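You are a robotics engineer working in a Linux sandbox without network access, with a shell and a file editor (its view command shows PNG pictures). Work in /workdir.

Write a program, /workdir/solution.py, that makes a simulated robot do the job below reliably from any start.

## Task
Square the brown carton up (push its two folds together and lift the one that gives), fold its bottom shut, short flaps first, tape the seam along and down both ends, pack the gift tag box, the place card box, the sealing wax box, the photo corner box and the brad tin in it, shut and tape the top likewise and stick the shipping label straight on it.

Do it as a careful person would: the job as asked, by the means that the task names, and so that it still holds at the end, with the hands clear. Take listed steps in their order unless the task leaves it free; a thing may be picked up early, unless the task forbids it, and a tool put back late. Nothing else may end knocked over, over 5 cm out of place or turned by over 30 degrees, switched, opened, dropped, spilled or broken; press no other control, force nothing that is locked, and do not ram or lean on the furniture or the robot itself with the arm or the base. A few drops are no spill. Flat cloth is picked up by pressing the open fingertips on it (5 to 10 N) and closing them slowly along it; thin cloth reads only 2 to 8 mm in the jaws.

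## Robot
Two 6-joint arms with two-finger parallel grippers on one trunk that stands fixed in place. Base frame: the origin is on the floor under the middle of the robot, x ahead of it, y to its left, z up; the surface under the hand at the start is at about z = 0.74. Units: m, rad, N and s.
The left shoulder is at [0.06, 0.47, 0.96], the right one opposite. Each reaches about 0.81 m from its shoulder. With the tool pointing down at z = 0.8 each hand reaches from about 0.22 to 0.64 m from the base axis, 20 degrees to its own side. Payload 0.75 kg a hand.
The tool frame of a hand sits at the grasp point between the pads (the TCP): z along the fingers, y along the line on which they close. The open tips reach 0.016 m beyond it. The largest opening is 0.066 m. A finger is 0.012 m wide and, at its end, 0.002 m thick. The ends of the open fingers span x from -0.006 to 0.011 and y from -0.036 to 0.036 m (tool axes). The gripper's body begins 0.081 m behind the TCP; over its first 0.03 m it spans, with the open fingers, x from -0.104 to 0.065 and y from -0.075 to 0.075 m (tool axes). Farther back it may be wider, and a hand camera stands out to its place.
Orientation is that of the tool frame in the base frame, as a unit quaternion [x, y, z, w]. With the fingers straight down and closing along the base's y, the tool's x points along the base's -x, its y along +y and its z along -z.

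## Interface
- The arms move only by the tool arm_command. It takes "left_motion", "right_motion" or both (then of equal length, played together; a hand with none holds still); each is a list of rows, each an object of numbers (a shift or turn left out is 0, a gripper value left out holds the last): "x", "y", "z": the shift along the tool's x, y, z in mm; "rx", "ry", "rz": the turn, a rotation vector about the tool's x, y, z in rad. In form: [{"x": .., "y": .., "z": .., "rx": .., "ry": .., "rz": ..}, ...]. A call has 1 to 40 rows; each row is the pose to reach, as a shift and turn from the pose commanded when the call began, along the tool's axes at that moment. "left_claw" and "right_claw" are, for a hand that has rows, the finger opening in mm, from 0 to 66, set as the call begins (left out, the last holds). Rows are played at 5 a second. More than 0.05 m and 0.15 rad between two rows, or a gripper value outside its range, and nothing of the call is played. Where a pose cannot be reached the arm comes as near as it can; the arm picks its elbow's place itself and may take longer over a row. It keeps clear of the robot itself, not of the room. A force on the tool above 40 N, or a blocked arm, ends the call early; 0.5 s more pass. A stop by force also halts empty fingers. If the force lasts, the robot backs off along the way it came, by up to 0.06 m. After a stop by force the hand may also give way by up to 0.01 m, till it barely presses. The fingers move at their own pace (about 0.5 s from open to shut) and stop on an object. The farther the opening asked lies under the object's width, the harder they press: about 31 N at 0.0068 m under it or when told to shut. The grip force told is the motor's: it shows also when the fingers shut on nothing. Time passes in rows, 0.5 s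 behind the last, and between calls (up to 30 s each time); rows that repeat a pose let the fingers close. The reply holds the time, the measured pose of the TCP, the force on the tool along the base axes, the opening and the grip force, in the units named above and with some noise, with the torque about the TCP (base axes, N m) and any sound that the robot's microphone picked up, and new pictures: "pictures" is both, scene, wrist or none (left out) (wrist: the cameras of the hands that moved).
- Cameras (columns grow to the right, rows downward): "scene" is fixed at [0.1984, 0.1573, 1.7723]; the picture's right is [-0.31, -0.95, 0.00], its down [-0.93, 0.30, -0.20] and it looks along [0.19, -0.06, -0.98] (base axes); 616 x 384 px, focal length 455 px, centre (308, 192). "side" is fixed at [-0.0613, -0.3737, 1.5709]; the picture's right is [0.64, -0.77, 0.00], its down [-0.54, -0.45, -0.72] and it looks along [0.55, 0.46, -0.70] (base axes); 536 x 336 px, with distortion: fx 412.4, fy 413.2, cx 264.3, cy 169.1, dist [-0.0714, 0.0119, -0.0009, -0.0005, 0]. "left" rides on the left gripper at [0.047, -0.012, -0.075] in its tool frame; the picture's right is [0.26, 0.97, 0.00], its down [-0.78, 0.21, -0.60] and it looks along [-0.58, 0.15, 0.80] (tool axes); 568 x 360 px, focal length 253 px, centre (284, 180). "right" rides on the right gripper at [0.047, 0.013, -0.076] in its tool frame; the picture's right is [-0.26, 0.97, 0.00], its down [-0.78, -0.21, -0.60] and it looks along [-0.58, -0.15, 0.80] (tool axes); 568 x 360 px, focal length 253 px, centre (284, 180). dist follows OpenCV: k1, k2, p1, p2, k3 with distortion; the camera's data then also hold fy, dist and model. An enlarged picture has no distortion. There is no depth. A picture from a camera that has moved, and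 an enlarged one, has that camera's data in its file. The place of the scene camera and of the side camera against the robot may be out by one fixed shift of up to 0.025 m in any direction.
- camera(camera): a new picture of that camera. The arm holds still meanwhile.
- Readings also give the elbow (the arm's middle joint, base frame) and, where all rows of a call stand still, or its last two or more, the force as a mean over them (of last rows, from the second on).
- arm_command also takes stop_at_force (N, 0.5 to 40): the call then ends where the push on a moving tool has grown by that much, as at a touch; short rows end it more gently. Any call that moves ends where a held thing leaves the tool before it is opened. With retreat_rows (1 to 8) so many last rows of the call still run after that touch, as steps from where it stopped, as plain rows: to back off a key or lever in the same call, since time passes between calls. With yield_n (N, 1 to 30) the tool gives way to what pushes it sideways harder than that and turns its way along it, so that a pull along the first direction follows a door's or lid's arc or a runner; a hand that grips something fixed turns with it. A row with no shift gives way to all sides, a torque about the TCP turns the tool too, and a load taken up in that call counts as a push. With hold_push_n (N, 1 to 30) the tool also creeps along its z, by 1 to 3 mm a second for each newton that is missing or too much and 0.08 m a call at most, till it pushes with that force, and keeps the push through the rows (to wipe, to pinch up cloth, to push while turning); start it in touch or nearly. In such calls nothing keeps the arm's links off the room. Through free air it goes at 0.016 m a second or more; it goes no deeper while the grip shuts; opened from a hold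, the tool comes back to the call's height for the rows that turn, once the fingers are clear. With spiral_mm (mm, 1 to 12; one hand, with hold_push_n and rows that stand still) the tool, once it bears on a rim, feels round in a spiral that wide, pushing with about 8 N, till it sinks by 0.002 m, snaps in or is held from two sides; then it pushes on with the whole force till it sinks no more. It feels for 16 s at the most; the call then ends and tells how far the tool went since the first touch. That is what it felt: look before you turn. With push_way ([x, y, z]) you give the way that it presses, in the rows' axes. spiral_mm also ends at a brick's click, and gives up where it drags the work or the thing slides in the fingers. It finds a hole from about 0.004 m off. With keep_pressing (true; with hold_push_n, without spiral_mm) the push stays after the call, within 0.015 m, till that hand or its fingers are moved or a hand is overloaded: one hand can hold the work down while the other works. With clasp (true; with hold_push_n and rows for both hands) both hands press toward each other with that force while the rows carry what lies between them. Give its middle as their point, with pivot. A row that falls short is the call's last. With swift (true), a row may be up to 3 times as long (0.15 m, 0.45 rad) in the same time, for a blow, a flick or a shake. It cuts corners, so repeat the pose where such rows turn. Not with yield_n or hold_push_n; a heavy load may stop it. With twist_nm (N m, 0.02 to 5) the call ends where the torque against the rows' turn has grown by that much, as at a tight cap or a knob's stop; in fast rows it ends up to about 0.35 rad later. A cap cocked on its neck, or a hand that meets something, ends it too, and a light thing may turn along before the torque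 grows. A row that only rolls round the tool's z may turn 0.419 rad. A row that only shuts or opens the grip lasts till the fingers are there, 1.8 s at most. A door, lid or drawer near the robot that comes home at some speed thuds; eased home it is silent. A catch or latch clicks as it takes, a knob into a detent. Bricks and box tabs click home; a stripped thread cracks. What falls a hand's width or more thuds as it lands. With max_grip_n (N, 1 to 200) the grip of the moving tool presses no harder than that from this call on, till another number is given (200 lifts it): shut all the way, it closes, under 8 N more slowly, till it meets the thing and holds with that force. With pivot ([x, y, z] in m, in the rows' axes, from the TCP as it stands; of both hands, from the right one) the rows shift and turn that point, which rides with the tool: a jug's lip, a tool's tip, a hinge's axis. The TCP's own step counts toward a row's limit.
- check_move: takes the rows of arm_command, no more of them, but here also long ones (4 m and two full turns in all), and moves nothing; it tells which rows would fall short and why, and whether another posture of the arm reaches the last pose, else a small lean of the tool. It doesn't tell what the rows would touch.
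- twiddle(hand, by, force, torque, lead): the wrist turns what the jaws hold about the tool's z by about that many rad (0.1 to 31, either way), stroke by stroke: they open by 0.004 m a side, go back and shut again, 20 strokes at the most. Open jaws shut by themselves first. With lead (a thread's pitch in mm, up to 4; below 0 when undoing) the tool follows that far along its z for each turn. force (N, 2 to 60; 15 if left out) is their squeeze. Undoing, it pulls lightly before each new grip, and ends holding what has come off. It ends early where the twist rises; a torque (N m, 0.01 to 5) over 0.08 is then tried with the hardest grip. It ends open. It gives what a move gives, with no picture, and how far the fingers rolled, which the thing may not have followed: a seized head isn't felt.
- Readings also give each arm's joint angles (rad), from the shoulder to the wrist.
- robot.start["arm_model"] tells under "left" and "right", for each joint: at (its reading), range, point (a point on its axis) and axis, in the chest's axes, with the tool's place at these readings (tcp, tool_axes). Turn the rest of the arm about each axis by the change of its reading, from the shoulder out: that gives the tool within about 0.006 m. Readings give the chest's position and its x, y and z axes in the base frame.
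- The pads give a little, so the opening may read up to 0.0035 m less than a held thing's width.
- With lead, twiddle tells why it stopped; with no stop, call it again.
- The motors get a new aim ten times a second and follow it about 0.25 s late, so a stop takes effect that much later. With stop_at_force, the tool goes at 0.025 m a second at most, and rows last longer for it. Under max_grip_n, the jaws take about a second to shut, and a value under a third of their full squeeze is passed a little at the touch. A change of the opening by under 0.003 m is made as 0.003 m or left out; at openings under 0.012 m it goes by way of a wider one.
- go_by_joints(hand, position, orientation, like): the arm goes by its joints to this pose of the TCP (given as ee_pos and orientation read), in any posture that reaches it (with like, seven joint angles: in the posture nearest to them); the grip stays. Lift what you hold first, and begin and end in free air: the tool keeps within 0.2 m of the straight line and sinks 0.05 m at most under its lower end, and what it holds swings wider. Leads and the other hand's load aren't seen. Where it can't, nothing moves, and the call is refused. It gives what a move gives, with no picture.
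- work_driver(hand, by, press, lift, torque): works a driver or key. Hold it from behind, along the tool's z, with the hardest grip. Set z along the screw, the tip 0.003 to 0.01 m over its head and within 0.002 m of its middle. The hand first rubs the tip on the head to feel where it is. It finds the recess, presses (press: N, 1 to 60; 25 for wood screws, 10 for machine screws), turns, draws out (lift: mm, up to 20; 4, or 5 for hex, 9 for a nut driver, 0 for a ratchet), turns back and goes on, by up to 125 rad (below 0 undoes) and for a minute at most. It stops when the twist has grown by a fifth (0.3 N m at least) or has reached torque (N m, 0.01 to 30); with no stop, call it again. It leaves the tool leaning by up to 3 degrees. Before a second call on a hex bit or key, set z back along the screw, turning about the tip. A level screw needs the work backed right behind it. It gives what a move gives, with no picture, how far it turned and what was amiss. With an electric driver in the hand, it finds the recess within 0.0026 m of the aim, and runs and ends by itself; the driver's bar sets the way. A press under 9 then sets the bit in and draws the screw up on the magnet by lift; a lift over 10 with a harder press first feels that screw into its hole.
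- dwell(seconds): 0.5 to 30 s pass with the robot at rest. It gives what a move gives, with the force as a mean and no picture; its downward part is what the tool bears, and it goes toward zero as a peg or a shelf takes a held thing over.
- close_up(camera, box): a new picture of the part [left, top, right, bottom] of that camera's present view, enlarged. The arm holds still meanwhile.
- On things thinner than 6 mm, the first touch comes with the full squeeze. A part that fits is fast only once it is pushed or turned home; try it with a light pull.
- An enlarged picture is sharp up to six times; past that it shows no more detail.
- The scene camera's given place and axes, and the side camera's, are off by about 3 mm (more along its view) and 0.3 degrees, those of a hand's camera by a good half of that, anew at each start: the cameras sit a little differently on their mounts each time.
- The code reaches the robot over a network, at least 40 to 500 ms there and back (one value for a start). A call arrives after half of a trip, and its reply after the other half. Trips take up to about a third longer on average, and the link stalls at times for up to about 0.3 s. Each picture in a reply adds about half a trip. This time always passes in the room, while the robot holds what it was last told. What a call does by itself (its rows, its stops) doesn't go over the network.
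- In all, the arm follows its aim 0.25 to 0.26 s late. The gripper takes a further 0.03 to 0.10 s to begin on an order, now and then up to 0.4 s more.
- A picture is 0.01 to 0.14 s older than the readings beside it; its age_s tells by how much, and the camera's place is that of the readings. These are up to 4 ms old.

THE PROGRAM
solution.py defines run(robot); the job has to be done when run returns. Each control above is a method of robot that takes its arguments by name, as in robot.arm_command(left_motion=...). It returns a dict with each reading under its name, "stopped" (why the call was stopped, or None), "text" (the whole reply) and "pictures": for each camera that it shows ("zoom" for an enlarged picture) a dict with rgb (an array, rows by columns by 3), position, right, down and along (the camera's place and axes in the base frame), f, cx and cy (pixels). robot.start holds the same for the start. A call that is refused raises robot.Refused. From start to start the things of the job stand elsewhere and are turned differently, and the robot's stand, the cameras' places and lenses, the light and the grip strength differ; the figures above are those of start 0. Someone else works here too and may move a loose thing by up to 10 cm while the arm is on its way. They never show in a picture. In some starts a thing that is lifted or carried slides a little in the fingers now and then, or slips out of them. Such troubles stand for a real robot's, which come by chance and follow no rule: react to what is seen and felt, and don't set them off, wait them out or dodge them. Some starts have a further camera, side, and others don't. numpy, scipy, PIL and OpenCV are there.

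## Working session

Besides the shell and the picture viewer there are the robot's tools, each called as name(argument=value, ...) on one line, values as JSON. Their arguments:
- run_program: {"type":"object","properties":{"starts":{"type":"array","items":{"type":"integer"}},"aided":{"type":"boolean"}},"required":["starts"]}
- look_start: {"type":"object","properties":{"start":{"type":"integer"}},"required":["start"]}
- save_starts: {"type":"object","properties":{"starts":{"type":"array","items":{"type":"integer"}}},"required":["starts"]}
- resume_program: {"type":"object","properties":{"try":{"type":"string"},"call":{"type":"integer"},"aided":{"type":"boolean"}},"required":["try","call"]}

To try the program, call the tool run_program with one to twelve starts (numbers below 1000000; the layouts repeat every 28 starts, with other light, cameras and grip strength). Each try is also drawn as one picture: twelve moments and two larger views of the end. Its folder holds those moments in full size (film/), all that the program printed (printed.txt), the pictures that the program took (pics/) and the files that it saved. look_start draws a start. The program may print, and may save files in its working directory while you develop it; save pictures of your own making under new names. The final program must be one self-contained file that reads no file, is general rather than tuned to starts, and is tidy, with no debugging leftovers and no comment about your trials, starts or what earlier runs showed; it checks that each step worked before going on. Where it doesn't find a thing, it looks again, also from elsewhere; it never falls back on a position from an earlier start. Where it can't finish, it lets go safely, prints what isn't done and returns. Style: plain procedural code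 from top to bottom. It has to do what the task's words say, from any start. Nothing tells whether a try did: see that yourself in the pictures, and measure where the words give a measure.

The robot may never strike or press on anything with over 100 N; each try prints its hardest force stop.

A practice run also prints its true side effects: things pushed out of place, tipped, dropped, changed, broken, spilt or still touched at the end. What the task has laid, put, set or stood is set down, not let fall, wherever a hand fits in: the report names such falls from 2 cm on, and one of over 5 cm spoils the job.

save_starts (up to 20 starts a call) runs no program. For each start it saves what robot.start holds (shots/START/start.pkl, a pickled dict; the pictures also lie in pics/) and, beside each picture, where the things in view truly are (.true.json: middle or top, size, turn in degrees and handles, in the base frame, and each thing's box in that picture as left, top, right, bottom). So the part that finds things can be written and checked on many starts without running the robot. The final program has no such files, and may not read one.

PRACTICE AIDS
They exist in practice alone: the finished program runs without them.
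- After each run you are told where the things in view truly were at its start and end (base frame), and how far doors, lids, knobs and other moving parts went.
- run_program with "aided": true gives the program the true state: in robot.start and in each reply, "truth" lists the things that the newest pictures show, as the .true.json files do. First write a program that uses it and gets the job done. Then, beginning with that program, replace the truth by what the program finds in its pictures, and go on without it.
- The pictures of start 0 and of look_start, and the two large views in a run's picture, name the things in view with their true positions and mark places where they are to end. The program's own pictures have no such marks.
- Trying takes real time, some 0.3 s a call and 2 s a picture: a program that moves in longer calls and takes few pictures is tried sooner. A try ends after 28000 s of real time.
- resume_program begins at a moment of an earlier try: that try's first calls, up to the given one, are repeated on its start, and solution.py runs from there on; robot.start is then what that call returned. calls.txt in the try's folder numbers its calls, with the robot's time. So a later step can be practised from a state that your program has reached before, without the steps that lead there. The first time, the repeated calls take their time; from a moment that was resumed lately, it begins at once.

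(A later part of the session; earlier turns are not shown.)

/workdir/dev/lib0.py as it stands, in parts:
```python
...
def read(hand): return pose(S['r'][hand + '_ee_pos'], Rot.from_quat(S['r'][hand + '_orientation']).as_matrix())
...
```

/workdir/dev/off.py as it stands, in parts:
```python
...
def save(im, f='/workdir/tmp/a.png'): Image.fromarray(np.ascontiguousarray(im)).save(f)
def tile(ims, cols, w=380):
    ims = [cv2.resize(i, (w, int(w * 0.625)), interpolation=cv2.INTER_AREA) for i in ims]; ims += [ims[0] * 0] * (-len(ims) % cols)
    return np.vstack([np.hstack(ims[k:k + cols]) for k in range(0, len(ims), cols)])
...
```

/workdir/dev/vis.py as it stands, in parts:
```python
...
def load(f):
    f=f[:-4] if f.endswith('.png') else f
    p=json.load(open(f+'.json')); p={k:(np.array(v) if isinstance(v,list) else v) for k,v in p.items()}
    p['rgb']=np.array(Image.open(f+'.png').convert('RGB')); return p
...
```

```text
truly, parts that move: brown carton back bottom flap turns from 90 (shut) to 0 (open) degrees: 0 at the start, -1.5 to 90.6 on the way, 90 at the end; brown carton back wall turns from 90 (shut) to 0 (open) degrees: 178 at the start, 53.5 to 178 on the way, 92.6 at the end; brown carton front bottom flap turns from 90 (shut) to 0 (open) degrees: 0 at the start, -1.3 to 90.6 on the way, 90 at the end; brown carton back top flap turns from 90 (shut) to 0 (open) degrees: 0 at the start, -2.1 to 90.5 on the way, 90.4 at the end; brown carton left bottom flap turns from 90 (shut) to 0 (open) degrees: 0 at the start, 0 to 160.8 on the way, 89.7 at the end; brown carton left wall turns from 90 (shut) to 0 (open) degrees: 2 at the start, 2 to 126.5 on the way, 87.4 at the end; brown carton front top flap turns from 90 (shut) to 0 (open) degrees: 0 at the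 start, -0.6 to 90.5 on the way, 90.5 at the end; brown carton left top flap turns from 90 (shut) to 0 (open) degrees: 0 at the start, 0 to 166.1 on the way, 97.9 at the end
FAILED stand_on_top stand_on_top Failed something is in the way beside the carton ['stand_on_top:1501', 'turn_over:1460']
DONE []

start 115: the program ran to its end; ended at 1293 s after 869 calls; force stops 0; side effects: none; picture: runs/157_start115/film.png
truly, at the start (base frame, m): brown carton middle [0.384, 0.128, 0.742], turned -77.0 degrees; gift tag box middle [0.52, 0.437, 0.759], turned -92.0 degrees; brown carton inside top [0.343, 0.118, 0.818], turned -77.0 degrees; place card box middle [0.522, 0.347, 0.76], turned -86.0 degrees; sealing wax box middle [0.385, 0.434, 0.757], turned -86.0 degrees; photo corner box middle [0.412, 0.344, 0.758], turned -92.0 degrees; brad tin middle [0.332, 0.342, 0.756], turned -89.0 degrees; shipping label middle [0.397, -0.362, 0.815], turned -98.0 degrees; order tray middle [0.436, 0.39, 0.745], turned -89.0 degrees; brown carton back bottom flap middle [0.334, -0.038, 0.751], turned to 0.0 degrees (shut 90.0, open 0.0); brown carton back wall middle [0.418, -0.018, 0.751], turned to 178.0 degrees (shut 90.0, open 0.0); brown carton front bottom flap middle [0.3, 0.108, 0.742], turned to 0.0 degrees (shut 90.0, open 0.0); brown carton left bottom flap middle [0.296, 0.143, 0.748], turned to 0.0 degrees (shut 90.0, open 0.0); brown carton left wall middle [0.376, 0.162, 0.748], turned to 2.0 degrees (shut 90.0, open 0.0); blue tape gun middle [0.41, -0.184, 0.769], turned -11.0 degrees; brown carton back top flap middle [0.502, 0.002, 0.751], turned to 0.0 degrees (shut 90.0, open 0.0)
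truly, at the end (base frame, m): brown carton middle [0.39, 0.143, 0.79], turned -22.0 degrees; gift tag box middle [0.336, 0.066, 0.76], turned 157.0 degrees; brown carton inside top [0.361, 0.072, 0.748], turned -22.0 degrees; place card box middle [0.36, 0.069, 0.787], turned 160.0 degrees; sealing wax box middle [0.384, 0.051, 0.758], turned 160.0 degrees; photo corner box middle [0.37, 0.088, 0.815], turned 160.0 degrees; brad tin middle [0.355, 0.036, 0.813], turned 161.0 degrees; shipping label middle [0.357, 0.056, 0.84], turned -112.0 degrees
truly, parts that move: brown carton back bottom flap turns from 90 (shut) to 0 (open) degrees: 0 at the start, -1.3 to 90.6 on the way, 90 at the end; brown carton back wall turns from 90 (shut) to 0 (open) degrees: 178 at the start, 54.1 to 178 on the way, 92.6 at the end; brown carton front bottom flap turns from 90 (shut) to 0 (open) degrees: 0 at the start, -1.3 to 90.5 on the way, 90 at the end; brown carton left bottom flap turns from 90 (shut) to 0 (open) degrees: 0 at the start, 0 to 163 on the way, 89.7 at the end; brown carton left wall turns from 90 (shut) to 0 (open) degrees: 2 at the start, 2 to 125.9 on the way, 87.4 at the end; brown carton back top flap turns from 90 (shut) to 0 (open) degrees: 0 at the start, -1.7 to 90.4 on the way, 90.4 at the end; brown carton front top flap turns from 90 (shut) to 0 (open) degrees: 0 at the start, -0.5 to 90.4 on the way, 90.4 at the end; brown carton left top flap turns from 90 (shut) to 0 (open) degrees: 0 at the start, 0 to 159.3 on the way, 92.1 at the end
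DONE []

start 116: the program ran to its end; ended at 1637 s after 888 calls; force stops 0; side effects: none; picture: runs/157_start116/film.png
truly, at the start (base frame, m): brown carton middle [0.448, 0.06, 0.742], turned -87.0 degrees; gift tag box middle [0.52, 0.39, 0.759], turned -93.0 degrees; brown carton inside top [0.406, 0.057, 0.818], turned -87.0 degrees; place card box middle [0.52, 0.3, 0.76], turned -87.0 degrees; sealing wax box middle [0.385, 0.39, 0.757], turned -87.0 degrees; photo corner box middle [0.41, 0.3, 0.758], turned -93.0 degrees; brad tin middle [0.33, 0.3, 0.756], turned -90.0 degrees; shipping label middle [0.345, -0.457, 0.815], turned -67.0 degrees; order tray middle [0.435, 0.345, 0.745], turned -90.0 degrees; brown carton left wall middle [0.446, 0.095, 0.748], turned to 2.0 degrees (shut 90.0, open 0.0); brown carton left bottom flap middle [0.364, 0.09, 0.748], turned to 0.0 degrees (shut 90.0, open 0.0); brown carton back bottom flap middle [0.37, -0.095, 0.751], turned to 0.0 degrees (shut 90.0, open 0.0); brown carton left top flap middle [0.528, 0.099, 0.748], turned to 0.0 degrees (shut 90.0, open 0.0); brown carton front bottom flap middle [0.362, 0.055, 0.742], turned to 0.0 degrees (shut 90.0, open 0.0); brown carton back wall middle [0.456, -0.09, 0.751], turned to 178.0 degrees (shut 90.0, open 0.0); brown carton front top flap middle [0.534, 0.064, 0.742], turned to 0.0 degrees (shut 90.0, open 0.0)
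truly, at the end (base frame, m): gift tag box middle [0.331, 0.018, 0.76], turned 161.0 degrees; brown carton inside top [0.354, 0.025, 0.748], turned -22.0 degrees; place card box middle [0.353, 0.021, 0.787], turned 161.0 degrees; sealing wax box middle [0.378, 0.004, 0.758], turned 161.0 degrees; photo corner box middle [0.366, 0.043, 0.815], turned 159.0 degrees; brad tin middle [0.349, -0.008, 0.813], turned 160.0 degrees; shipping label middle [0.349, 0.009, 0.84], turned -112.0 degrees; label feeder middle [0.369, -0.447, 0.777], turned -67.0 degrees
truly, parts that move: brown carton left wall turns from 90 (shut) to 0 (open) degrees: 2 at the start, 2 to 124.4 on the way, 87.4 at the end; brown carton left bottom flap turns from 90 (shut) to 0 (open) degrees: 0 at the start, 0 to 161 on the way, 89.7 at the end; brown carton back bottom flap turns from 90 (shut) to 0 (open) degrees: 0 at the start, -1.5 to 90.5 on the way, 90 at the end; brown carton left top flap turns from 90 (shut) to 0 (open) degrees: 0 at the start, 0 to 165 on the way, 96.2 at the end; brown carton front bottom flap turns from 90 (shut) to 0 (open) degrees: 0 at the start, -1.4 to 90.4 on the way, 90 at the end; brown carton back wall turns from 90 (shut) to 0 (open) degrees: 178 at the start, 55.6 to 178 on the way, 92.6 at the end; brown carton front top flap turns from 90 (shut) to 0 (open) degrees: 0 at the start, -0.9 to 90.5 on the way, 90.5 at the end; brown carton back top flap turns from 90 (shut) to 0 (open) degrees: 0 at the start, 0 to 90.4 on the way, 90.4 at the end
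DONE []

start 117: the program ran to its end; ended at 1460 s after 854 calls; force stops 2, the hardest at 44 N; side effects: none; picture: runs/157_start117/film.png
truly, at the start (base frame, m): brown carton middle [0.43, 0.09, 0.742], turned -90.0 degrees; gift tag box middle [0.52, 0.39, 0.759], turned -93.0 degrees; brown carton inside top [0.388, 0.09, 0.818], turned -90.0 degrees; place card box middle [0.52, 0.3, 0.76], turned -87.0 degrees; sealing wax box middle [0.385, 0.39, 0.757], turned -87.0 degrees; photo corner box middle [0.41, 0.3, 0.758], turned -93.0 degrees; brad tin middle [0.33, 0.3, 0.756], turned -90.0 degrees; shipping label middle [0.414, -0.425, 0.815], turned -90.0 degrees; brown carton back bottom flap middle [0.344, -0.06, 0.751], turned to 0.0 degrees (shut 90.0, open 0.0); order tray middle [0.435, 0.345, 0.745], turned -90.0 degrees; brown carton front bottom flap middle [0.344, 0.09, 0.742], turned to 0.0 degrees (shut 90.0, open 0.0); brown carton back wall middle [0.431, -0.06, 0.751], turned to 178.0 degrees (shut 90.0, open 0.0); brown carton left bottom flap middle [0.348, 0.125, 0.748], turned to 0.0 degrees (shut 90.0, open 0.0); brown carton left wall middle [0.43, 0.125, 0.748], turned to 2.0 degrees (shut 90.0, open 0.0); brown carton back top flap middle [0.517, -0.06, 0.751], turned to 0.0 degrees (shut 90.0, open 0.0); brown carton front top flap middle [0.517, 0.09, 0.742], turned to 0.0 degrees (shut 90.0, open 0.0)
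truly, at the end (base frame, m): brown carton middle [0.397, 0.137, 0.79], turned -22.0 degrees; gift tag box middle [0.343, 0.058, 0.76], turned 160.0 degrees; brown carton inside top [0.369, 0.065, 0.748], turned -22.0 degrees; place card box middle [0.366, 0.057, 0.787], turned 161.0 degrees; sealing wax box middle [0.393, 0.038, 0.758], turned 159.0 degrees; photo corner box middle [0.379, 0.082, 0.815], turned 160.0 degrees; brad tin middle [0.363, 0.031, 0.813], turned 160.0 degrees; shipping label middle [0.364, 0.054, 0.84], turned -111.0 degrees; label feeder middle [0.44, -0.425, 0.777], turned -90.0 degrees
truly, parts that move: brown carton back bottom flap turns from 90 (shut) to 0 (open) degrees: 0 at the start, -1.5 to 90.7 on the way, 90 at the end; brown carton front bottom flap turns from 90 (shut) to 0 (open) degrees: 0 at the start, -1.4 to 90.7 on the way, 90 at the end; brown carton back wall turns from 90 (shut) to 0 (open) degrees: 178 at the start, 58.8 to 178 on the way, 92.6 at the end; brown carton left bottom flap turns from 90 (shut) to 0 (open) degrees: 0 at the start, -0.1 to 161.2 on the way, 89.7 at the end; brown carton left wall turns from 90 (shut) to 0 (open) degrees: 2 at the start, 2 to 121.2 on the way, 87.4 at the end; brown carton back top flap turns from 90 (shut) to 0 (open) degrees: 0 at the start, -1.2 to 90.4 on the way, 90.4 at the end; brown carton front top flap turns from 90 (shut) to 0 (open) degrees: 0 at the start, -1.1 to 90.5 on the way, 90.5 at the end; brown carton left top flap turns from 90 (shut) to 0 (open) degrees: 0 at the start, 0 to 164.7 on the way, 96.1 at the end
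FAILED square_up square_up Failed stopped in row 5 (left hand): the force on the tool passed its limit at 43 N (th ['square_up:1441', 'open_out:1389', 'go:445', 'play:2600', 'play:403', 'carry_on:416']
FAILED square_up square_up Failed stopped in row 6 (left hand): the force on the tool passed its limit at 44 N (th ['square_up:1441', 'open_out:1389', 'go:445', 'play:2600', 'play:403', 'carry_on:416']
DONE []

start 118: the program ran to its end; ended at 1566 s after 893 calls; force stops 0; side effects: none; picture: runs/157_start118/film.png
truly, at the start (base frame, m): brown carton middle [0.428, 0.015, 0.742], turned -76.0 degrees; gift tag box middle [0.578, 0.325, 0.759], turned -93.0 degrees; brown carton inside top [0.387, 0.005, 0.818], turned -76.0 degrees; place card box middle [0.578, 0.235, 0.76], turned -87.0 degrees; sealing wax box middle [0.443, 0.326, 0.757], turned -87.0 degrees; photo corner box middle [0.468, 0.236, 0.758], turned -93.0 degrees; brad tin middle [0.388, 0.236, 0.756], turned -90.0 degrees; shipping label middle [0.439, -0.502, 0.815], turned -94.0 degrees; brown carton front bottom flap middle [0.344, -0.005, 0.742], turned to 0.0 degrees (shut 90.0, open 0.0); brown carton left bottom flap middle [0.339, 0.03, 0.748], turned to 0.0 degrees (shut 90.0, open 0.0); order tray middle [0.493, 0.281, 0.745], turned -90.0 degrees; brown carton back bottom flap middle [0.38, -0.151, 0.751], turned to 0.0 degrees (shut 90.0, open 0.0); brown carton left wall middle [0.419, 0.049, 0.748], turned to 2.0 degrees (shut 90.0, open 0.0); brown carton back wall middle [0.463, -0.131, 0.751], turned to 178.0 degrees (shut 90.0, open 0.0); brown carton left top flap middle [0.5, 0.069, 0.748], turned to 0.0 degrees (shut 90.0, open 0.0);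 brown carton front top flap middle [0.512, 0.036, 0.742], turned to 0.0 degrees (shut 90.0, open 0.0)
truly, at the end (base frame, m): brown carton middle [0.411, 0.065, 0.79], turned -20.0 degrees; gift tag box middle [0.367, -0.019, 0.759], turned 163.0 degrees; brown carton inside top [0.385, -0.007, 0.748], turned -20.0 degrees; place card box middle [0.387, -0.013, 0.787], turned 162.0 degrees; sealing wax box middle [0.414, -0.03, 0.758], turned 163.0 degrees; photo corner box middle [0.396, 0.011, 0.815], turned 163.0 degrees; brad tin middle [0.381, -0.04, 0.813], turned 163.0 degrees; shipping label middle [0.381, -0.026, 0.84], turned -111.0 degrees; label feeder middle [0.465, -0.503, 0.777], turned -94.0 degrees
truly, parts that move: brown carton front bottom flap turns from 90 (shut) to 0 (open) degrees: 0 at the start, -1.4 to 90.4 on the way, 90 at the end; brown carton left bottom flap turns from 90 (shut) to 0 (open) degrees: 0 at the start, 0 to 160.6 on the way, 89.7 at the end; brown carton back bottom flap turns from 90 (shut) to 0 (open) degrees: 0 at the start, -1.5 to 90.5 on the way, 90 at the end; brown carton left wall turns from 90 (shut) to 0 (open) degrees: 2 at the start, 2 to 124.7 on the way, 87.4 at the end; brown carton back wall turns from 90 (shut) to 0 (open) degrees: 178 at the start, 55.3 to 178 on the way, 92.6 at the end; brown carton left top flap turns from 90 (shut) to 0 (open) degrees: 0 at the start, 0 to 162.3 on the way, 96.3 at the end; brown carton front top flap turns from 90 (shut) to 0 (open) degrees: 0 at the start, -0.4 to 90.5 on the way, 90.5 at the end; brown carton back top flap turns from 90 (shut) to 0 (open) degrees: 0 at the start, -0.1 to 90.4 on the way, 90.4 at the end
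FAILED stand_on_top stand_on_top Failed something is in the way beside the carton ['stand_on_top:1501', 'turn_over:1460']
DONE []

start 119: the program ran to its end; ended at 1536 s after 873 calls; force stops 1, the hardest at 40 N; side effects: none; picture: runs/157_start119/film.png
truly, at the start (base frame, m): brown carton middle [0.423, 0.044, 0.742], turned -101.0 degrees; gift tag box middle [0.475, 0.331, 0.759], turned -93.0 degrees; brown carton inside top [0.381, 0.052, 0.818], turned -101.0 degrees; place card box middle [0.475, 0.241, 0.76], turned -87.0 degrees; sealing wax box middle [0.34, 0.331, 0.757], turned -87.0 degrees; photo corner box middle [0.365, 0.241, 0.758], turned -93.0 degrees; brad tin middle [0.285, 0.242, 0.756], turned -90.0 degrees; shipping label middle [0.36, -0.463, 0.815], turned -125.0 degrees; brown carton back bottom flap middle [0.31, -0.087, 0.751], turned to 0.0 degrees (shut 90.0, open 0.0); brown carton back wall middle [0.394, -0.103, 0.751], turned to 178.0 degrees (shut 90.0, open 0.0); brown carton front bottom flap middle [0.338, 0.06, 0.742], turned to 0.0 degrees (shut 90.0, open 0.0); brown carton left bottom flap middle [0.348, 0.094, 0.748], turned to 0.0 degrees (shut 90.0, open 0.0); brown carton left wall middle [0.429, 0.078, 0.748], turned to 2.0 degrees (shut 90.0, open 0.0); brown carton back top flap middle [0.479, -0.12, 0.751], turned to 0.0 degrees (shut 90.0, open 0.0); brown carton front top flap middle [0.507, 0.028, 0.742], turned to 0.0 degrees (shut 90.0, open 0.0); brown carton left top flap middle [0.51, 0.063, 0.748], turned to 0.0 degrees (shut 90.0, open 0.0)
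truly, at the end (base frame, m): brown carton middle [0.383, 0.097, 0.79], turned -20.0 degrees; gift tag box middle [0.349, 0.017, 0.759], turned 160.0 degrees; brown carton inside top [0.358, 0.025, 0.748], turned -20.0 degrees; place card box middle [0.356, 0.021, 0.788], turned 160.0 degrees; sealing wax box middle [0.395, -0.003, 0.759], turned 160.0 degrees; photo corner box middle [0.373, 0.041, 0.815], turned 162.0 degrees; brad tin middle [0.355, -0.009, 0.813], turned 162.0 degrees; shipping label middle [0.356, 0.006, 0.84], turned -111.0 degrees; label feeder middle [0.382, -0.478, 0.777], turned -125.0 degrees; checked napkin middle [0.609, -0.633, 0.76], its own corners [[0.537, -0.584, 0.741], [0.578, -0.693, 0.741], [0.577, -0.669, 0.778], [0.665, -0.512, 0.743]], 22% lying open
truly, parts that move: brown carton back bottom flap turns from 90 (shut) to 0 (open) degrees: 0 at the start, -1.5 to 90.5 on the way, 90 at the end; brown carton back wall turns from 90 (shut) to 0 (open) degrees: 178 at the start, 56.4 to 178 on the way, 92.6 at the end; brown carton front bottom flap turns from 90 (shut) to 0 (open) degrees: 0 at the start, -1.3 to 90.4 on the way, 90 at the end; brown carton left bottom flap turns from 90 (shut) to 0 (open) degrees: 0 at the start, 0 to 161.4 on the way, 89.7 at the end; brown carton left wall turns from 90 (shut) to 0 (open) degrees: 2 at the start, 2 to 123.6 on the way, 87.4 at the end; brown carton back top flap turns from 90 (shut) to 0 (open) degrees: 0 at the start, -1.1 to 90.4 on the way, 90.3 at the end; brown carton front top flap turns from 90 (shut) to 0 (open) degrees: 0 at the start, 0 to 90.4 on the way, 90.3 at the end; brown carton left top flap turns from 90 (shut) to 0 (open) degrees: 0 at the start, 0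 to 157.7 on the way, 91.6 at the end
FAILED lay_strip4 lay_strip Failed stopped in row 1 (right hand): the force on the tool passed its limit at 40 N (t ['lay_strip:2167', 'pick_gun:1910', 'jaws:554', 'play:2600', 'play:403', 'carry_on:416']
DONE []
```

```bash
cd /workdir; sed -n '/^def is_mat/,$p' src/p3_camera.py; cut -c1-150 runs/157_start109/log.txt | head
```

```text
def is_mat(picture):
    red, blue, light = colours(picture, 1.5)
    return (red < -0.13) & (red > -0.62) & (blue < -0.11) & (light > 3.3)


def balance_on_mat(pictures):
    CAMERA[pictures[0]['camera']]['balance'] = None
    seen = np.hstack([colours(p, 1.5)[:, ndimage.binary_erosion(is_mat(p), iterations=2)] for p in pictures])
    if seen.shape[1] < 500:
        raise Failed('the cutting mat is not to be seen')
    CAMERA[pictures[0]['camera']]['balance'] = np.median(seen, axis=1) - MAT_COLOUR


def grid_marks(picture, most=700):
    """Points on the mat's bold lines, as rays in the camera's axes, and the lines' directions there."""
    grey = np.log(picture['rgb'].astype(np.float32).sum(2) + 10)

    def slope(order, sigma=1.0):
        return ndimage.gaussian_filter(grey, sigma, order=order)

    xx, yy, xy = slope((0, 2)), slope((2, 0)), slope((1, 1))
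    bend = (xx + yy) / 2 - np.hypot((xx - yy) / 2, xy)
    double = np.where(bend < 0, bend ** 2, 0) * np.exp(1j * np.arctan2(2 * xy, xx - yy))
    along = np.angle(ndimage.gaussian_filter(double.real, 2) + 1j * ndimage.gaussian_filter(double.imag, 2)) / 2
    nx, ny = -np.sin(along), np.cos(along)
    off = -(slope((0, 1)) * nx + slope((1, 0)) * ny) / np.minimum(bend, -1e-6)
    inside = ndimage.binary_erosion(ndimage.binary_closing(is_mat(picture), iterations=2), iterations=3)
    v, u = np.nonzero(inside & (np.abs(off) < 0.6) & (bend < -0.004))
    bold = np.argsort(bend[v, u])[:int(0.35 * len(u))]
    pick = bold[::len(bold) // most + 1]
    v, u = v[pick], u[pick]
    spots = np.c_[u + (off * nx)[v, u], v + (off * ny)[v, u]]
    return (np.c_[(spots - picture['centre']) / picture['f'], np.ones(len(u))],
            np.c_[np.cos(along[v, u]), np.sin(along[v, u]), np.zeros(len(u))])


def on_mat(picture, rays):
    """Where rays meet the mat, and how far away that is."""
    C = camera_pose(picture)
    d = rays @ C[:3, :3].T
    reach = (C[2, 3] - MAT_TOP) / np.maximum(-d[:, 2], 0.05)
    return C[:2, 3] + d[:, :2] * reach[:, None], reach


def line_slant(picture):
    """For each mark, its line's angle to the nearer axis of the grid, and which coordinate the line fixes."""
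    rays, along = picture['marks']
    d = on_mat(picture, rays + 0.002 * along)[0] - on_mat(picture, rays)[0]
    return wrap(np.arctan2(d[:, 1], d[:, 0]), np.pi / 2), (np.abs(d[:, 0]) > np.abs(d[:, 1])).astype(int)


def sort_marks(picture, mat):
    """Keep the marks that run along the grid."""
    slant, axis = line_slant(picture)
    rays = picture['marks'][0]
    keep = (np.abs(slant) < 0.15) & (np.linalg.norm(on_mat(picture, rays)[0] - mat, axis=1) < 0.5)
    picture['lines'] = rays[keep], axis[keep]


def line_phase(picture):
    """Where the lines lie within a square of the grid, in both directions, as sums of complex turns."""
    rays, axis = picture['lines']
    wave = np.exp(2j * np.pi * on_mat(picture, rays)[0] / MAT_GRID)
    return np.array([wave[axis == k, k].sum() for k in (0, 1)])


def phase_shift(phase):
    return np.angle(phase) / (2 * np.pi) * MAT_GRID


def line_misses(picture, crossing=None):
    """How far each mark is from a line of the grid, in pixels; with no crossing given, only the lines' spacing counts."""
    rays, axis = picture['lines']
    spots, reach = on_mat(picture, rays)
    spots = spots - (phase_shift(line_phase(picture)) if crossing is None else crossing)
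    return wrap(spots[np.arange(len(axis)), axis], MAT_GRID) / reach * picture['f']


def adjust(misses, start, spread, softness):
    """Fit values that are known to within spread, heeding no miss that is far over softness."""
    x = start / spread
    for _ in range(4):
        r = misses(x * spread) / softness
        J = np.array([(misses((x + 1e-4 * e) * spread) / softness - r) / 1e-4 for e in np.eye(len(x))]).T
        J[np.abs(J).max(1) > 1e4] = 0
        for _ in range(8):
            weight = 0.2 / (1 + r * r) ** 2
            step = -np.linalg.solve(J.T @ (J * weight[:, None]) + np.eye(len(x)), J.T @ (weight * r) + x)
            x, r = x + step, r + J @ step
    return x * spread


def find_mat(picture):
    xs, ys = np.arange(0, 1.2, 0.005), np.arange(-0.8, 0.8, 0.005)
    green = sample(picture, is_mat(picture).astype(float), corners(xs, ys, (TABLE,))).reshape(len(xs), len(ys))
    share = ndimage.uniform_filter(green, [round(side / 0.005) for side in MAT_SIZE])
    i, j = np.nonzero(share > share.max() - 0.002)
    return np.array([xs[i].mean(), ys[j].mean()])


def calibrate_arm(hand, views, mat):
    """Find an arm's joint offsets and its stand from its camera's views of the mat. Gives a crossing of the grid."""
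    spread = np.array([0.02, 0.008, 0.008, 0.04, 0.04, 0.05] + [0.0012] * 3 + [0.003] * 3 + [0.008, 0.008, 0.002, 0.1, 0.1])
    foot = pose(SHOULDER[hand] - 0.12 * Z)

    def over_views(measure):
        def misses(x):
            ARM[hand]['offset'] = x[:6]
            CAMERA[hand]['error'] = pose(x[6:9], turn_by(x[9:12]))
            MOUNT[hand] = foot @ pose(x[14] * Z, turn_by([x[12], x[13], 0])) @ inverse(foot)
            return np.concatenate([measure(view, x[15:]) for view in views])
        return misses

    def fit(measure, x, softnesses):
        for softness in softnesses:
            x = adjust(over_views(measure), x, spread, softness)
        return x

    def hits(x):
        return np.sum(np.abs(over_views(line_misses)(x)) < 1)

    slanted = fit(lambda view, _: line_slant(view)[0], np.zeros(17), (0.15, 0.05))
    for view in views:
        sort_marks(view, mat)
    phases = [phase_shift(line_phase(view)) for view in views]
    spaced = fit(lambda view, _: line_misses(view), slanted, (3, 1))
    starts = [np.r_[spaced[:15], phase_shift(sum(map(line_phase, views)))]] + [np.r_[slanted[:15], phase] for phase in phases]
    x = fit(line_misses, max((fit(line_misses, start, (6, 2)) for start in starts), key=hits), (0.6, 0.3))
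    over_views(line_misses)(x)
    return x[15:], sum(np.sum(np.abs(line_misses(view, x[15:])) < 1.5) > max(80, 0.45 * len(view['lines'][1])) for view in views)


def calibrate_scene(picture, views, mat, crossing):
    """Find where the scene camera truly is, from the same grid; the mat's outline tells which square is which."""
    spread = np.array([0.02] * 3 + [0.005] * 3)
    told = picture['told'][:3, :3]

    def use(x):
        CAMERA['scene']['error'] = pose(x[:3] @ told, turn_by(x[3:]))
        for seen in [picture, CAMERA['scene']['whole']] + views:
            seen['pose'] = camera_pose(seen)

    def misses(x):
        use(x)
        return line_misses(picture, crossing)

    def phase(height):
        use(np.r_[0, 0, height, 0, 0, 0])
        return line_phase(picture)

    sort_marks(picture, mat)
    height = max(np.arange(-0.04, 0.041, 0.005), key=lambda h: np.abs(phase(h)).sum())
    shift = wrap(crossing - phase_shift(phase(height)), MAT_GRID)
    spots = corners(mat[0] + np.arange(-0.3, 0.3, 0.007), mat[1] + np.arange(-0.38, 0.38, 0.007), (TABLE,))
    near = sum(sample(view, is_mat(view) - 1.0 * (colours(view)[0] > 0.15), spots) for view in views)
    green = is_mat(picture) - 1.0 * (colours(picture)[0] > 0.15)

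    def likeness(x):
        use(x)
        return near @ sample(picture, green, spots)

    squares = corners((-MAT_GRID, 0, MAT_GRID), (-MAT_GRID, 0, MAT_GRID), (0,))
    x = max((np.r_[shift + step[:2], height, 0, 0, 0] for step in squares), key=likeness)
    for softness in (3, 1, 0.5):
        x = adjust(misses, x, spread, softness)
    return np.mean(np.abs(misses(x)) < 1)


def join_arms(crossings):
    """Shift the arms' stands so that both see the grid in the same place."""
    apart = wrap(crossings['left'] - crossings['right'], MAT_GRID)
    for hand, side in SIDE.items():
        MOUNT[hand] = shifted(MOUNT[hand], np.r_[-side * apart / 2, 0])
    return crossings['left'] - apart / 2


def survey(hand, mat, nudge):
    """Calibrate one arm from pictures of the mat."""
    views = []
    for q in SURVEY:
        travel(hand, q + np.array([nudge, 0, 0, 0, 0, nudge]))
        views.append(take(hand))
    park(hand)
    balance_on_mat(views)
    for view in views:
        view['marks'] = grid_marks(view)
    before = ARM[hand]['offset']
    crossing, good = calibrate_arm(hand, views, mat)
    ARM[hand]['q'] = ARM[hand]['q'] + ARM[hand]['offset'] - before
    return crossing, good, views


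def calibrate():
    """Bring both arms and the scene camera into the frame of the cutting mat's grid."""
    BLOCKS['unknown'] = [((0.9, 0, 0), 0.8, 2, 0.82), ((0.95, 0, 0), 0.3, 0.4, 1.05)]
    park()
    whole = take('scene')
    balance_on_mat([whole])
    mat = find_mat(whole)
    picture = look_at(corners(mat[0] + np.array([-0.22, 0.22]), mat[1] + np.array([-0.3, 0.3]), (TABLE,)), 0)
    balance_on_mat([picture])
    picture['marks'] = grid_marks(picture)
    crossings, views = {}, []
    for hand in SIDE:
        for nudge in (0, 0.15, -0.15):
            crossings[hand], good, seen = survey(hand, mat, nudge)
            if good >= 5:
                break
        else:
            raise Failed(f'the {hand} arm could not be calibrated')
        views += seen
    if calibrate_scene(picture, views, mat, join_arms(crossings)) < 0.4:
        raise Failed('the scene camera could not be calibrated')
    STATE['mat'] = find_mat(whole)
 136 FAILED calibrate calibrate Failed the right arm could not be calibrated ['calibrate:836']
 269 FAILED calibrate calibrate Failed the right arm could not be calibrated ['calibrate:836']
 403 FAILED calibrate calibrate Failed the right arm could not be calibrated ['calibrate:836']
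 535 FAILED calibrate calibrate Failed the right arm could not be calibrated ['calibrate:836']
 669 FAILED calibrate calibrate Failed the right arm could not be calibrated ['calibrate:836']
 802 FAILED calibrate calibrate Failed the right arm could not be calibrated ['calibrate:836']
```

```bash
cd /workdir && python3 - <<'E'
exec(open('dev/off.py').read())
P=pickle.load(open('runs/157_start109/pics.pkl','rb'))
print([(p['n'],p['camera'][0]) for p in P[:24]])
ims=[cv2.imdecode(p['jpg'],1) for p in P[:24] if p['camera']=='right'][:10]+[cv2.imdecode(p['jpg'],1) for p in P[:24] if p['camera']=='scene'][:2]
save(tile(ims,4,320))
E
```

```text
[(0, 's'), (1, 's'), (2, 'l'), (3, 'l'), (4, 'l'), (5, 'l'), (6, 'l'), (7, 'l'), (8, 'r'), (9, 'r'), (10, 'r'), (11, 'r'), (12, 'r'), (13, 'r'), (14, 'r'), (15, 'r'), (16, 'r'), (17, 'r'), (18, 'r'), (19, 'r'), (20, 'r'), (21, 'r'), (22, 'r'), (23, 'r')]
```

View /workdir/tmp/a.png

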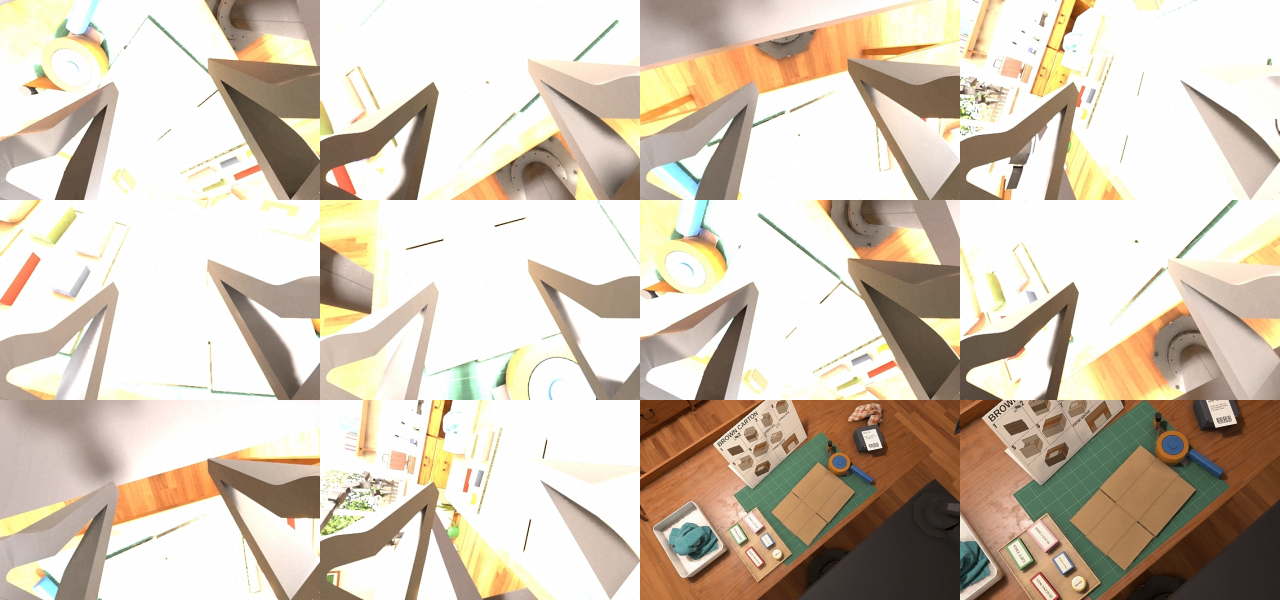

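```bash
cd /workdir && ls && wc -l src/*.py && ls runs/157_start109 runs/157_start109/pics | head -60
```

```text
__pycache__
dev
lg
lq
mc
mk
pics
runs
sh
shots
sm
solution.py
src
src_bak_128
start0
tmp
   195 src/p1_core.py
   365 src/p2_motion.py
   280 src/p3_camera.py
   370 src/p4_seeing.py
   353 src/p5_carton.py
    88 src/p6_flaps.py
   528 src/p7_taping.py
   317 src/p8_packing.py
    54 src/p9_run.py
  2550 total
runs/157_start109:
calls.txt
film
film.png
log.txt
pics
pics.pkl
printed.txt
solution.py

runs/157_start109/pics:
000_left.json
000_left.png
000_right.json
000_right.png
000_scene.json
000_scene.png
000_side.json
000_side.png
004_scene.json
004_scene.png
005_zoom.json
005_zoom.png
007_left.json
007_left.png
010_left.json
010_left.png
013_left.json
013_left.png
016_left.json
016_left.png
018_left.json
018_left.png
023_left.json
023_left.png
032_right.json
032_right.png
034_right.json
034_right.png
038_right.json
038_right.png
040_right.json
040_right.png
043_right.json
043_right.png
048_right.json
048_right.png
056_right.json
056_right.png
058_right.json
058_right.png
062_right.json
062_right.png
064_right.json
064_right.png
067_right.json
067_right.png
072_right.json
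072_right.png
080_right.json
```

```bash
cd /workdir && cat src/p3*.py
```

```text
# ------------------------------------------------------------------ cameras

CAMERA = {}     # for each camera: the correction of its pose, and its colour balance
MAT_SIZE, MAT_GRID, MAT_TOP = (0.45, 0.6), 0.05, TABLE + 0.0005
MAT_COLOUR = np.array([-0.35, -0.27, np.log(135)])
SURVEY = [[0.6, 0.2, 1.6, 0.0, 1.45, -0.5], [1.2, 0.6, 1.4, -0.8, 1.3, -1.2], [1.0, 0.3, 1.45, 0.4, 1.4, 0.9],
          [0.2, 0.3, 2.1, 2.0, 0.8, 1.4], [1.2, 0.7, 1.3, 2.0, -0.9, 1.3], [0.2, 0.4, 1.9, -1.9, -0.9, -2.3]]


def camera_pose(picture):
    """Where a picture was truly taken from."""
    name, told = picture['camera'], picture['told']
    if name in SIDE:
        q = picture['joints']
        return forward(name, q + ARM[name]['offset']) @ inverse(nominal(name, q)) @ told @ CAMERA[name]['error']
    return told @ CAMERA[name]['error']


def take(name, box=None):
    """A picture from a camera, or an enlarged part of one."""
    if box is None:
        shot = call('camera', camera=name)['pictures'][name]
    else:
        shot = call('close_up', camera=name, box=[int(round(v)) for v in box])['pictures']['zoom']
    picture = dict(camera=name, rgb=np.asarray(shot['rgb']), f=shot['f'], centre=np.array([shot['cx'], shot['cy']]) - 0.5,
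                   told=pose(shot['position'], frame(shot['along'], np.asarray(shot['right']))),
                   joints=joints(name) if name in SIDE else None)
    CAMERA.setdefault(name, dict(error=np.eye(4), balance=None))
    picture['pose'] = camera_pose(picture)
    if box is None:
        CAMERA[name]['whole'] = picture
    return picture


def project(picture, points):
    p = (np.asarray(points, float) - picture['pose'][:3, 3]) @ picture['pose'][:3, :3]
    return picture['centre'] + picture['f'] * p[..., :2] / np.maximum(p[..., 2:], 0.01)


def look_at(points, margin=0.03):
    """An enlarged picture of these points from the scene camera."""
    whole = CAMERA['scene']['whole']
    size = np.array(whole['rgb'].shape[1::-1])
    u = project(whole, points)
    pad = margin * whole['f'] / np.linalg.norm(np.mean(points, 0) - whole['pose'][:3, 3])
    half = size / 2 * np.clip(((np.ptp(u, axis=0) + 2 * pad) / size).max(), 1 / 6, 1)
    middle = np.clip((u.min(0) + u.max(0)) / 2, half, size - half)
    return take('scene', np.r_[middle - half, middle + half])


def sample(picture, image, points, outside=0):
    """The values of an image at the places where these points show."""
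    u = project(picture, points)
    return ndimage.map_coordinates(image, [u[..., 1], u[..., 0]], order=1, cval=outside)


def colours(picture, blur=0.8):
    """Redness and blueness against green, and brightness, as logarithms, with the camera's cast taken out."""
    rgb = np.log(cv2.GaussianBlur(picture['rgb'].astype(np.float32), (0, 0), blur) + 3)
    raw = np.dstack([rgb[..., 0] - rgb[..., 1], rgb[..., 2] - rgb[..., 1], rgb[..., 1]])
    balance = CAMERA[picture['camera']]['balance']
    return np.moveaxis(raw - (0 if balance is None else balance.astype(np.float32)), 2, 0)


def is_mat(picture):
    red, blue, light = colours(picture, 1.5)
    return (red < -0.13) & (red > -0.62) & (blue < -0.11) & (light > 3.3)


def balance_on_mat(pictures):
    CAMERA[pictures[0]['camera']]['balance'] = None
    seen = np.hstack([colours(p, 1.5)[:, ndimage.binary_erosion(is_mat(p), iterations=2)] for p in pictures])
    if seen.shape[1] < 500:
        raise Failed('the cutting mat is not to be seen')
    CAMERA[pictures[0]['camera']]['balance'] = np.median(seen, axis=1) - MAT_COLOUR


def grid_marks(picture, most=700):
    """Points on the mat's bold lines, as rays in the camera's axes, and the lines' directions there."""
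    grey = np.log(picture['rgb'].astype(np.float32).sum(2) + 10)

    def slope(order, sigma=1.0):
        return ndimage.gaussian_filter(grey, sigma, order=order)

    xx, yy, xy = slope((0, 2)), slope((2, 0)), slope((1, 1))
    bend = (xx + yy) / 2 - np.hypot((xx - yy) / 2, xy)
    double = np.where(bend < 0, bend ** 2, 0) * np.exp(1j * np.arctan2(2 * xy, xx - yy))
    along = np.angle(ndimage.gaussian_filter(double.real, 2) + 1j * ndimage.gaussian_filter(double.imag, 2)) / 2
    nx, ny = -np.sin(along), np.cos(along)
    off = -(slope((0, 1)) * nx + slope((1, 0)) * ny) / np.minimum(bend, -1e-6)
    inside = ndimage.binary_erosion(ndimage.binary_closing(is_mat(picture), iterations=2), iterations=3)
    v, u = np.nonzero(inside & (np.abs(off) < 0.6) & (bend < -0.004))
    bold = np.argsort(bend[v, u])[:int(0.35 * len(u))]
    pick = bold[::len(bold) // most + 1]
    v, u = v[pick], u[pick]
    spots = np.c_[u + (off * nx)[v, u], v + (off * ny)[v, u]]
    return (np.c_[(spots - picture['centre']) / picture['f'], np.ones(len(u))],
            np.c_[np.cos(along[v, u]), np.sin(along[v, u]), np.zeros(len(u))])


def on_mat(picture, rays):
    """Where rays meet the mat, and how far away that is."""
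    C = camera_pose(picture)
    d = rays @ C[:3, :3].T
    reach = (C[2, 3] - MAT_TOP) / np.maximum(-d[:, 2], 0.05)
    return C[:2, 3] + d[:, :2] * reach[:, None], reach


def line_slant(picture):
    """For each mark, its line's angle to the nearer axis of the grid, and which coordinate the line fixes."""
    rays, along = picture['marks']
    d = on_mat(picture, rays + 0.002 * along)[0] - on_mat(picture, rays)[0]
    return wrap(np.arctan2(d[:, 1], d[:, 0]), np.pi / 2), (np.abs(d[:, 0]) > np.abs(d[:, 1])).astype(int)


def sort_marks(picture, mat):
    """Keep the marks that run along the grid."""
    slant, axis = line_slant(picture)
    rays = picture['marks'][0]
    keep = (np.abs(slant) < 0.15) & (np.linalg.norm(on_mat(picture, rays)[0] - mat, axis=1) < 0.5)
    picture['lines'] = rays[keep], axis[keep]


def line_phase(picture):
    """Where the lines lie within a square of the grid, in both directions, as sums of complex turns."""
    rays, axis = picture['lines']
    wave = np.exp(2j * np.pi * on_mat(picture, rays)[0] / MAT_GRID)
    return np.array([wave[axis == k, k].sum() for k in (0, 1)])


def phase_shift(phase):
    return np.angle(phase) / (2 * np.pi) * MAT_GRID


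def line_misses(picture, crossing=None):
    """How far each mark is from a line of the grid, in pixels; with no crossing given, only the lines' spacing counts."""
    rays, axis = picture['lines']
    spots, reach = on_mat(picture, rays)
    spots = spots - (phase_shift(line_phase(picture)) if crossing is None else crossing)
    return wrap(spots[np.arange(len(axis)), axis], MAT_GRID) / reach * picture['f']


def adjust(misses, start, spread, softness):
    """Fit values that are known to within spread, heeding no miss that is far over softness."""
    x = start / spread
    for _ in range(4):
        r = misses(x * spread) / softness
        J = np.array([(misses((x + 1e-4 * e) * spread) / softness - r) / 1e-4 for e in np.eye(len(x))]).T
        J[np.abs(J).max(1) > 1e4] = 0
        for _ in range(8):
            weight = 0.2 / (1 + r * r) ** 2
            step = -np.linalg.solve(J.T @ (J * weight[:, None]) + np.eye(len(x)), J.T @ (weight * r) + x)
            x, r = x + step, r + J @ step
    return x * spread


def find_mat(picture):
    xs, ys = np.arange(0, 1.2, 0.005), np.arange(-0.8, 0.8, 0.005)
    green = sample(picture, is_mat(picture).astype(float), corners(xs, ys, (TABLE,))).reshape(len(xs), len(ys))
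    share = ndimage.uniform_filter(green, [round(side / 0.005) for side in MAT_SIZE])
    i, j = np.nonzero(share > share.max() - 0.002)
    return np.array([xs[i].mean(), ys[j].mean()])


def calibrate_arm(hand, views, mat):
    """Find an arm's joint offsets and its stand from its camera's views of the mat. Gives a crossing of the grid."""
    spread = np.array([0.02, 0.008, 0.008, 0.04, 0.04, 0.05] + [0.0012] * 3 + [0.003] * 3 + [0.008, 0.008, 0.002, 0.1, 0.1])
    foot = pose(SHOULDER[hand] - 0.12 * Z)

    def over_views(measure):
        def misses(x):
            ARM[hand]['offset'] = x[:6]
            CAMERA[hand]['error'] = pose(x[6:9], turn_by(x[9:12]))
            MOUNT[hand] = foot @ pose(x[14] * Z, turn_by([x[12], x[13], 0])) @ inverse(foot)
            return np.concatenate([measure(view, x[15:]) for view in views])
        return misses

    def fit(measure, x, softnesses):
        for softness in softnesses:
            x = adjust(over_views(measure), x, spread, softness)
        return x

    def hits(x):
        return np.sum(np.abs(over_views(line_misses)(x)) < 1)

    slanted = fit(lambda view, _: line_slant(view)[0], np.zeros(17), (0.15, 0.05))
    for view in views:
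        sort_marks(view, mat)
    phases = [phase_shift(line_phase(view)) for view in views]
    spaced = fit(lambda view, _: line_misses(view), slanted, (3, 1))
    starts = [np.r_[spaced[:15], phase_shift(sum(map(line_phase, views)))]] + [np.r_[slanted[:15], phase] for phase in phases]
    x = fit(line_misses, max((fit(line_misses, start, (6, 2)) for start in starts), key=hits), (0.6, 0.3))
    over_views(line_misses)(x)
    return x[15:], sum(np.sum(np.abs(line_misses(view, x[15:])) < 1.5) > max(80, 0.45 * len(view['lines'][1])) for view in views)


def calibrate_scene(picture, views, mat, crossing):
    """Find where the scene camera truly is, from the same grid; the mat's outline tells which square is which."""
    spread = np.array([0.02] * 3 + [0.005] * 3)
    told = picture['told'][:3, :3]

    def use(x):
        CAMERA['scene']['error'] = pose(x[:3] @ told, turn_by(x[3:]))
        for seen in [picture, CAMERA['scene']['whole']] + views:
            seen['pose'] = camera_pose(seen)

    def misses(x):
        use(x)
        return line_misses(picture, crossing)

    def phase(height):
        use(np.r_[0, 0, height, 0, 0, 0])
        return line_phase(picture)

    sort_marks(picture, mat)
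    height = max(np.arange(-0.04, 0.041, 0.005), key=lambda h: np.abs(phase(h)).sum())
    shift = wrap(crossing - phase_shift(phase(height)), MAT_GRID)
    spots = corners(mat[0] + np.arange(-0.3, 0.3, 0.007), mat[1] + np.arange(-0.38, 0.38, 0.007), (TABLE,))
    near = sum(sample(view, is_mat(view) - 1.0 * (colours(view)[0] > 0.15), spots) for view in views)
    green = is_mat(picture) - 1.0 * (colours(picture)[0] > 0.15)

    def likeness(x):
        use(x)
        return near @ sample(picture, green, spots)

    squares = corners((-MAT_GRID, 0, MAT_GRID), (-MAT_GRID, 0, MAT_GRID), (0,))
    x = max((np.r_[shift + step[:2], height, 0, 0, 0] for step in squares), key=likeness)
    for softness in (3, 1, 0.5):
        x = adjust(misses, x, spread, softness)
    return np.mean(np.abs(misses(x)) < 1)


def join_arms(crossings):
    """Shift the arms' stands so that both see the grid in the same place."""
    apart = wrap(crossings['left'] - crossings['right'], MAT_GRID)
    for hand, side in SIDE.items():
        MOUNT[hand] = shifted(MOUNT[hand], np.r_[-side * apart / 2, 0])
    return crossings['left'] - apart / 2


def survey(hand, mat, nudge):
    """Calibrate one arm from pictures of the mat."""
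    views = []
    for q in SURVEY:
        travel(hand, q + np.array([nudge, 0, 0, 0, 0, nudge]))
        views.append(take(hand))
    park(hand)
    balance_on_mat(views)
    for view in views:
        view['marks'] = grid_marks(view)
    before = ARM[hand]['offset']
    crossing, good = calibrate_arm(hand, views, mat)
    ARM[hand]['q'] = ARM[hand]['q'] + ARM[hand]['offset'] - before
    return crossing, good, views


def calibrate():
    """Bring both arms and the scene camera into the frame of the cutting mat's grid."""
    BLOCKS['unknown'] = [((0.9, 0, 0), 0.8, 2, 0.82), ((0.95, 0, 0), 0.3, 0.4, 1.05)]
    park()
    whole = take('scene')
    balance_on_mat([whole])
    mat = find_mat(whole)
    picture = look_at(corners(mat[0] + np.array([-0.22, 0.22]), mat[1] + np.array([-0.3, 0.3]), (TABLE,)), 0)
    balance_on_mat([picture])
    picture['marks'] = grid_marks(picture)
    crossings, views = {}, []
    for hand in SIDE:
        for nudge in (0, 0.15, -0.15):
            crossings[hand], good, seen = survey(hand, mat, nudge)
            if good >= 5:
                break
        else:
            raise Failed(f'the {hand} arm could not be calibrated')
        views += seen
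    if calibrate_scene(picture, views, mat, join_arms(crossings)) < 0.4:
        raise Failed('the scene camera could not be calibrated')
    STATE['mat'] = find_mat(whole)
```

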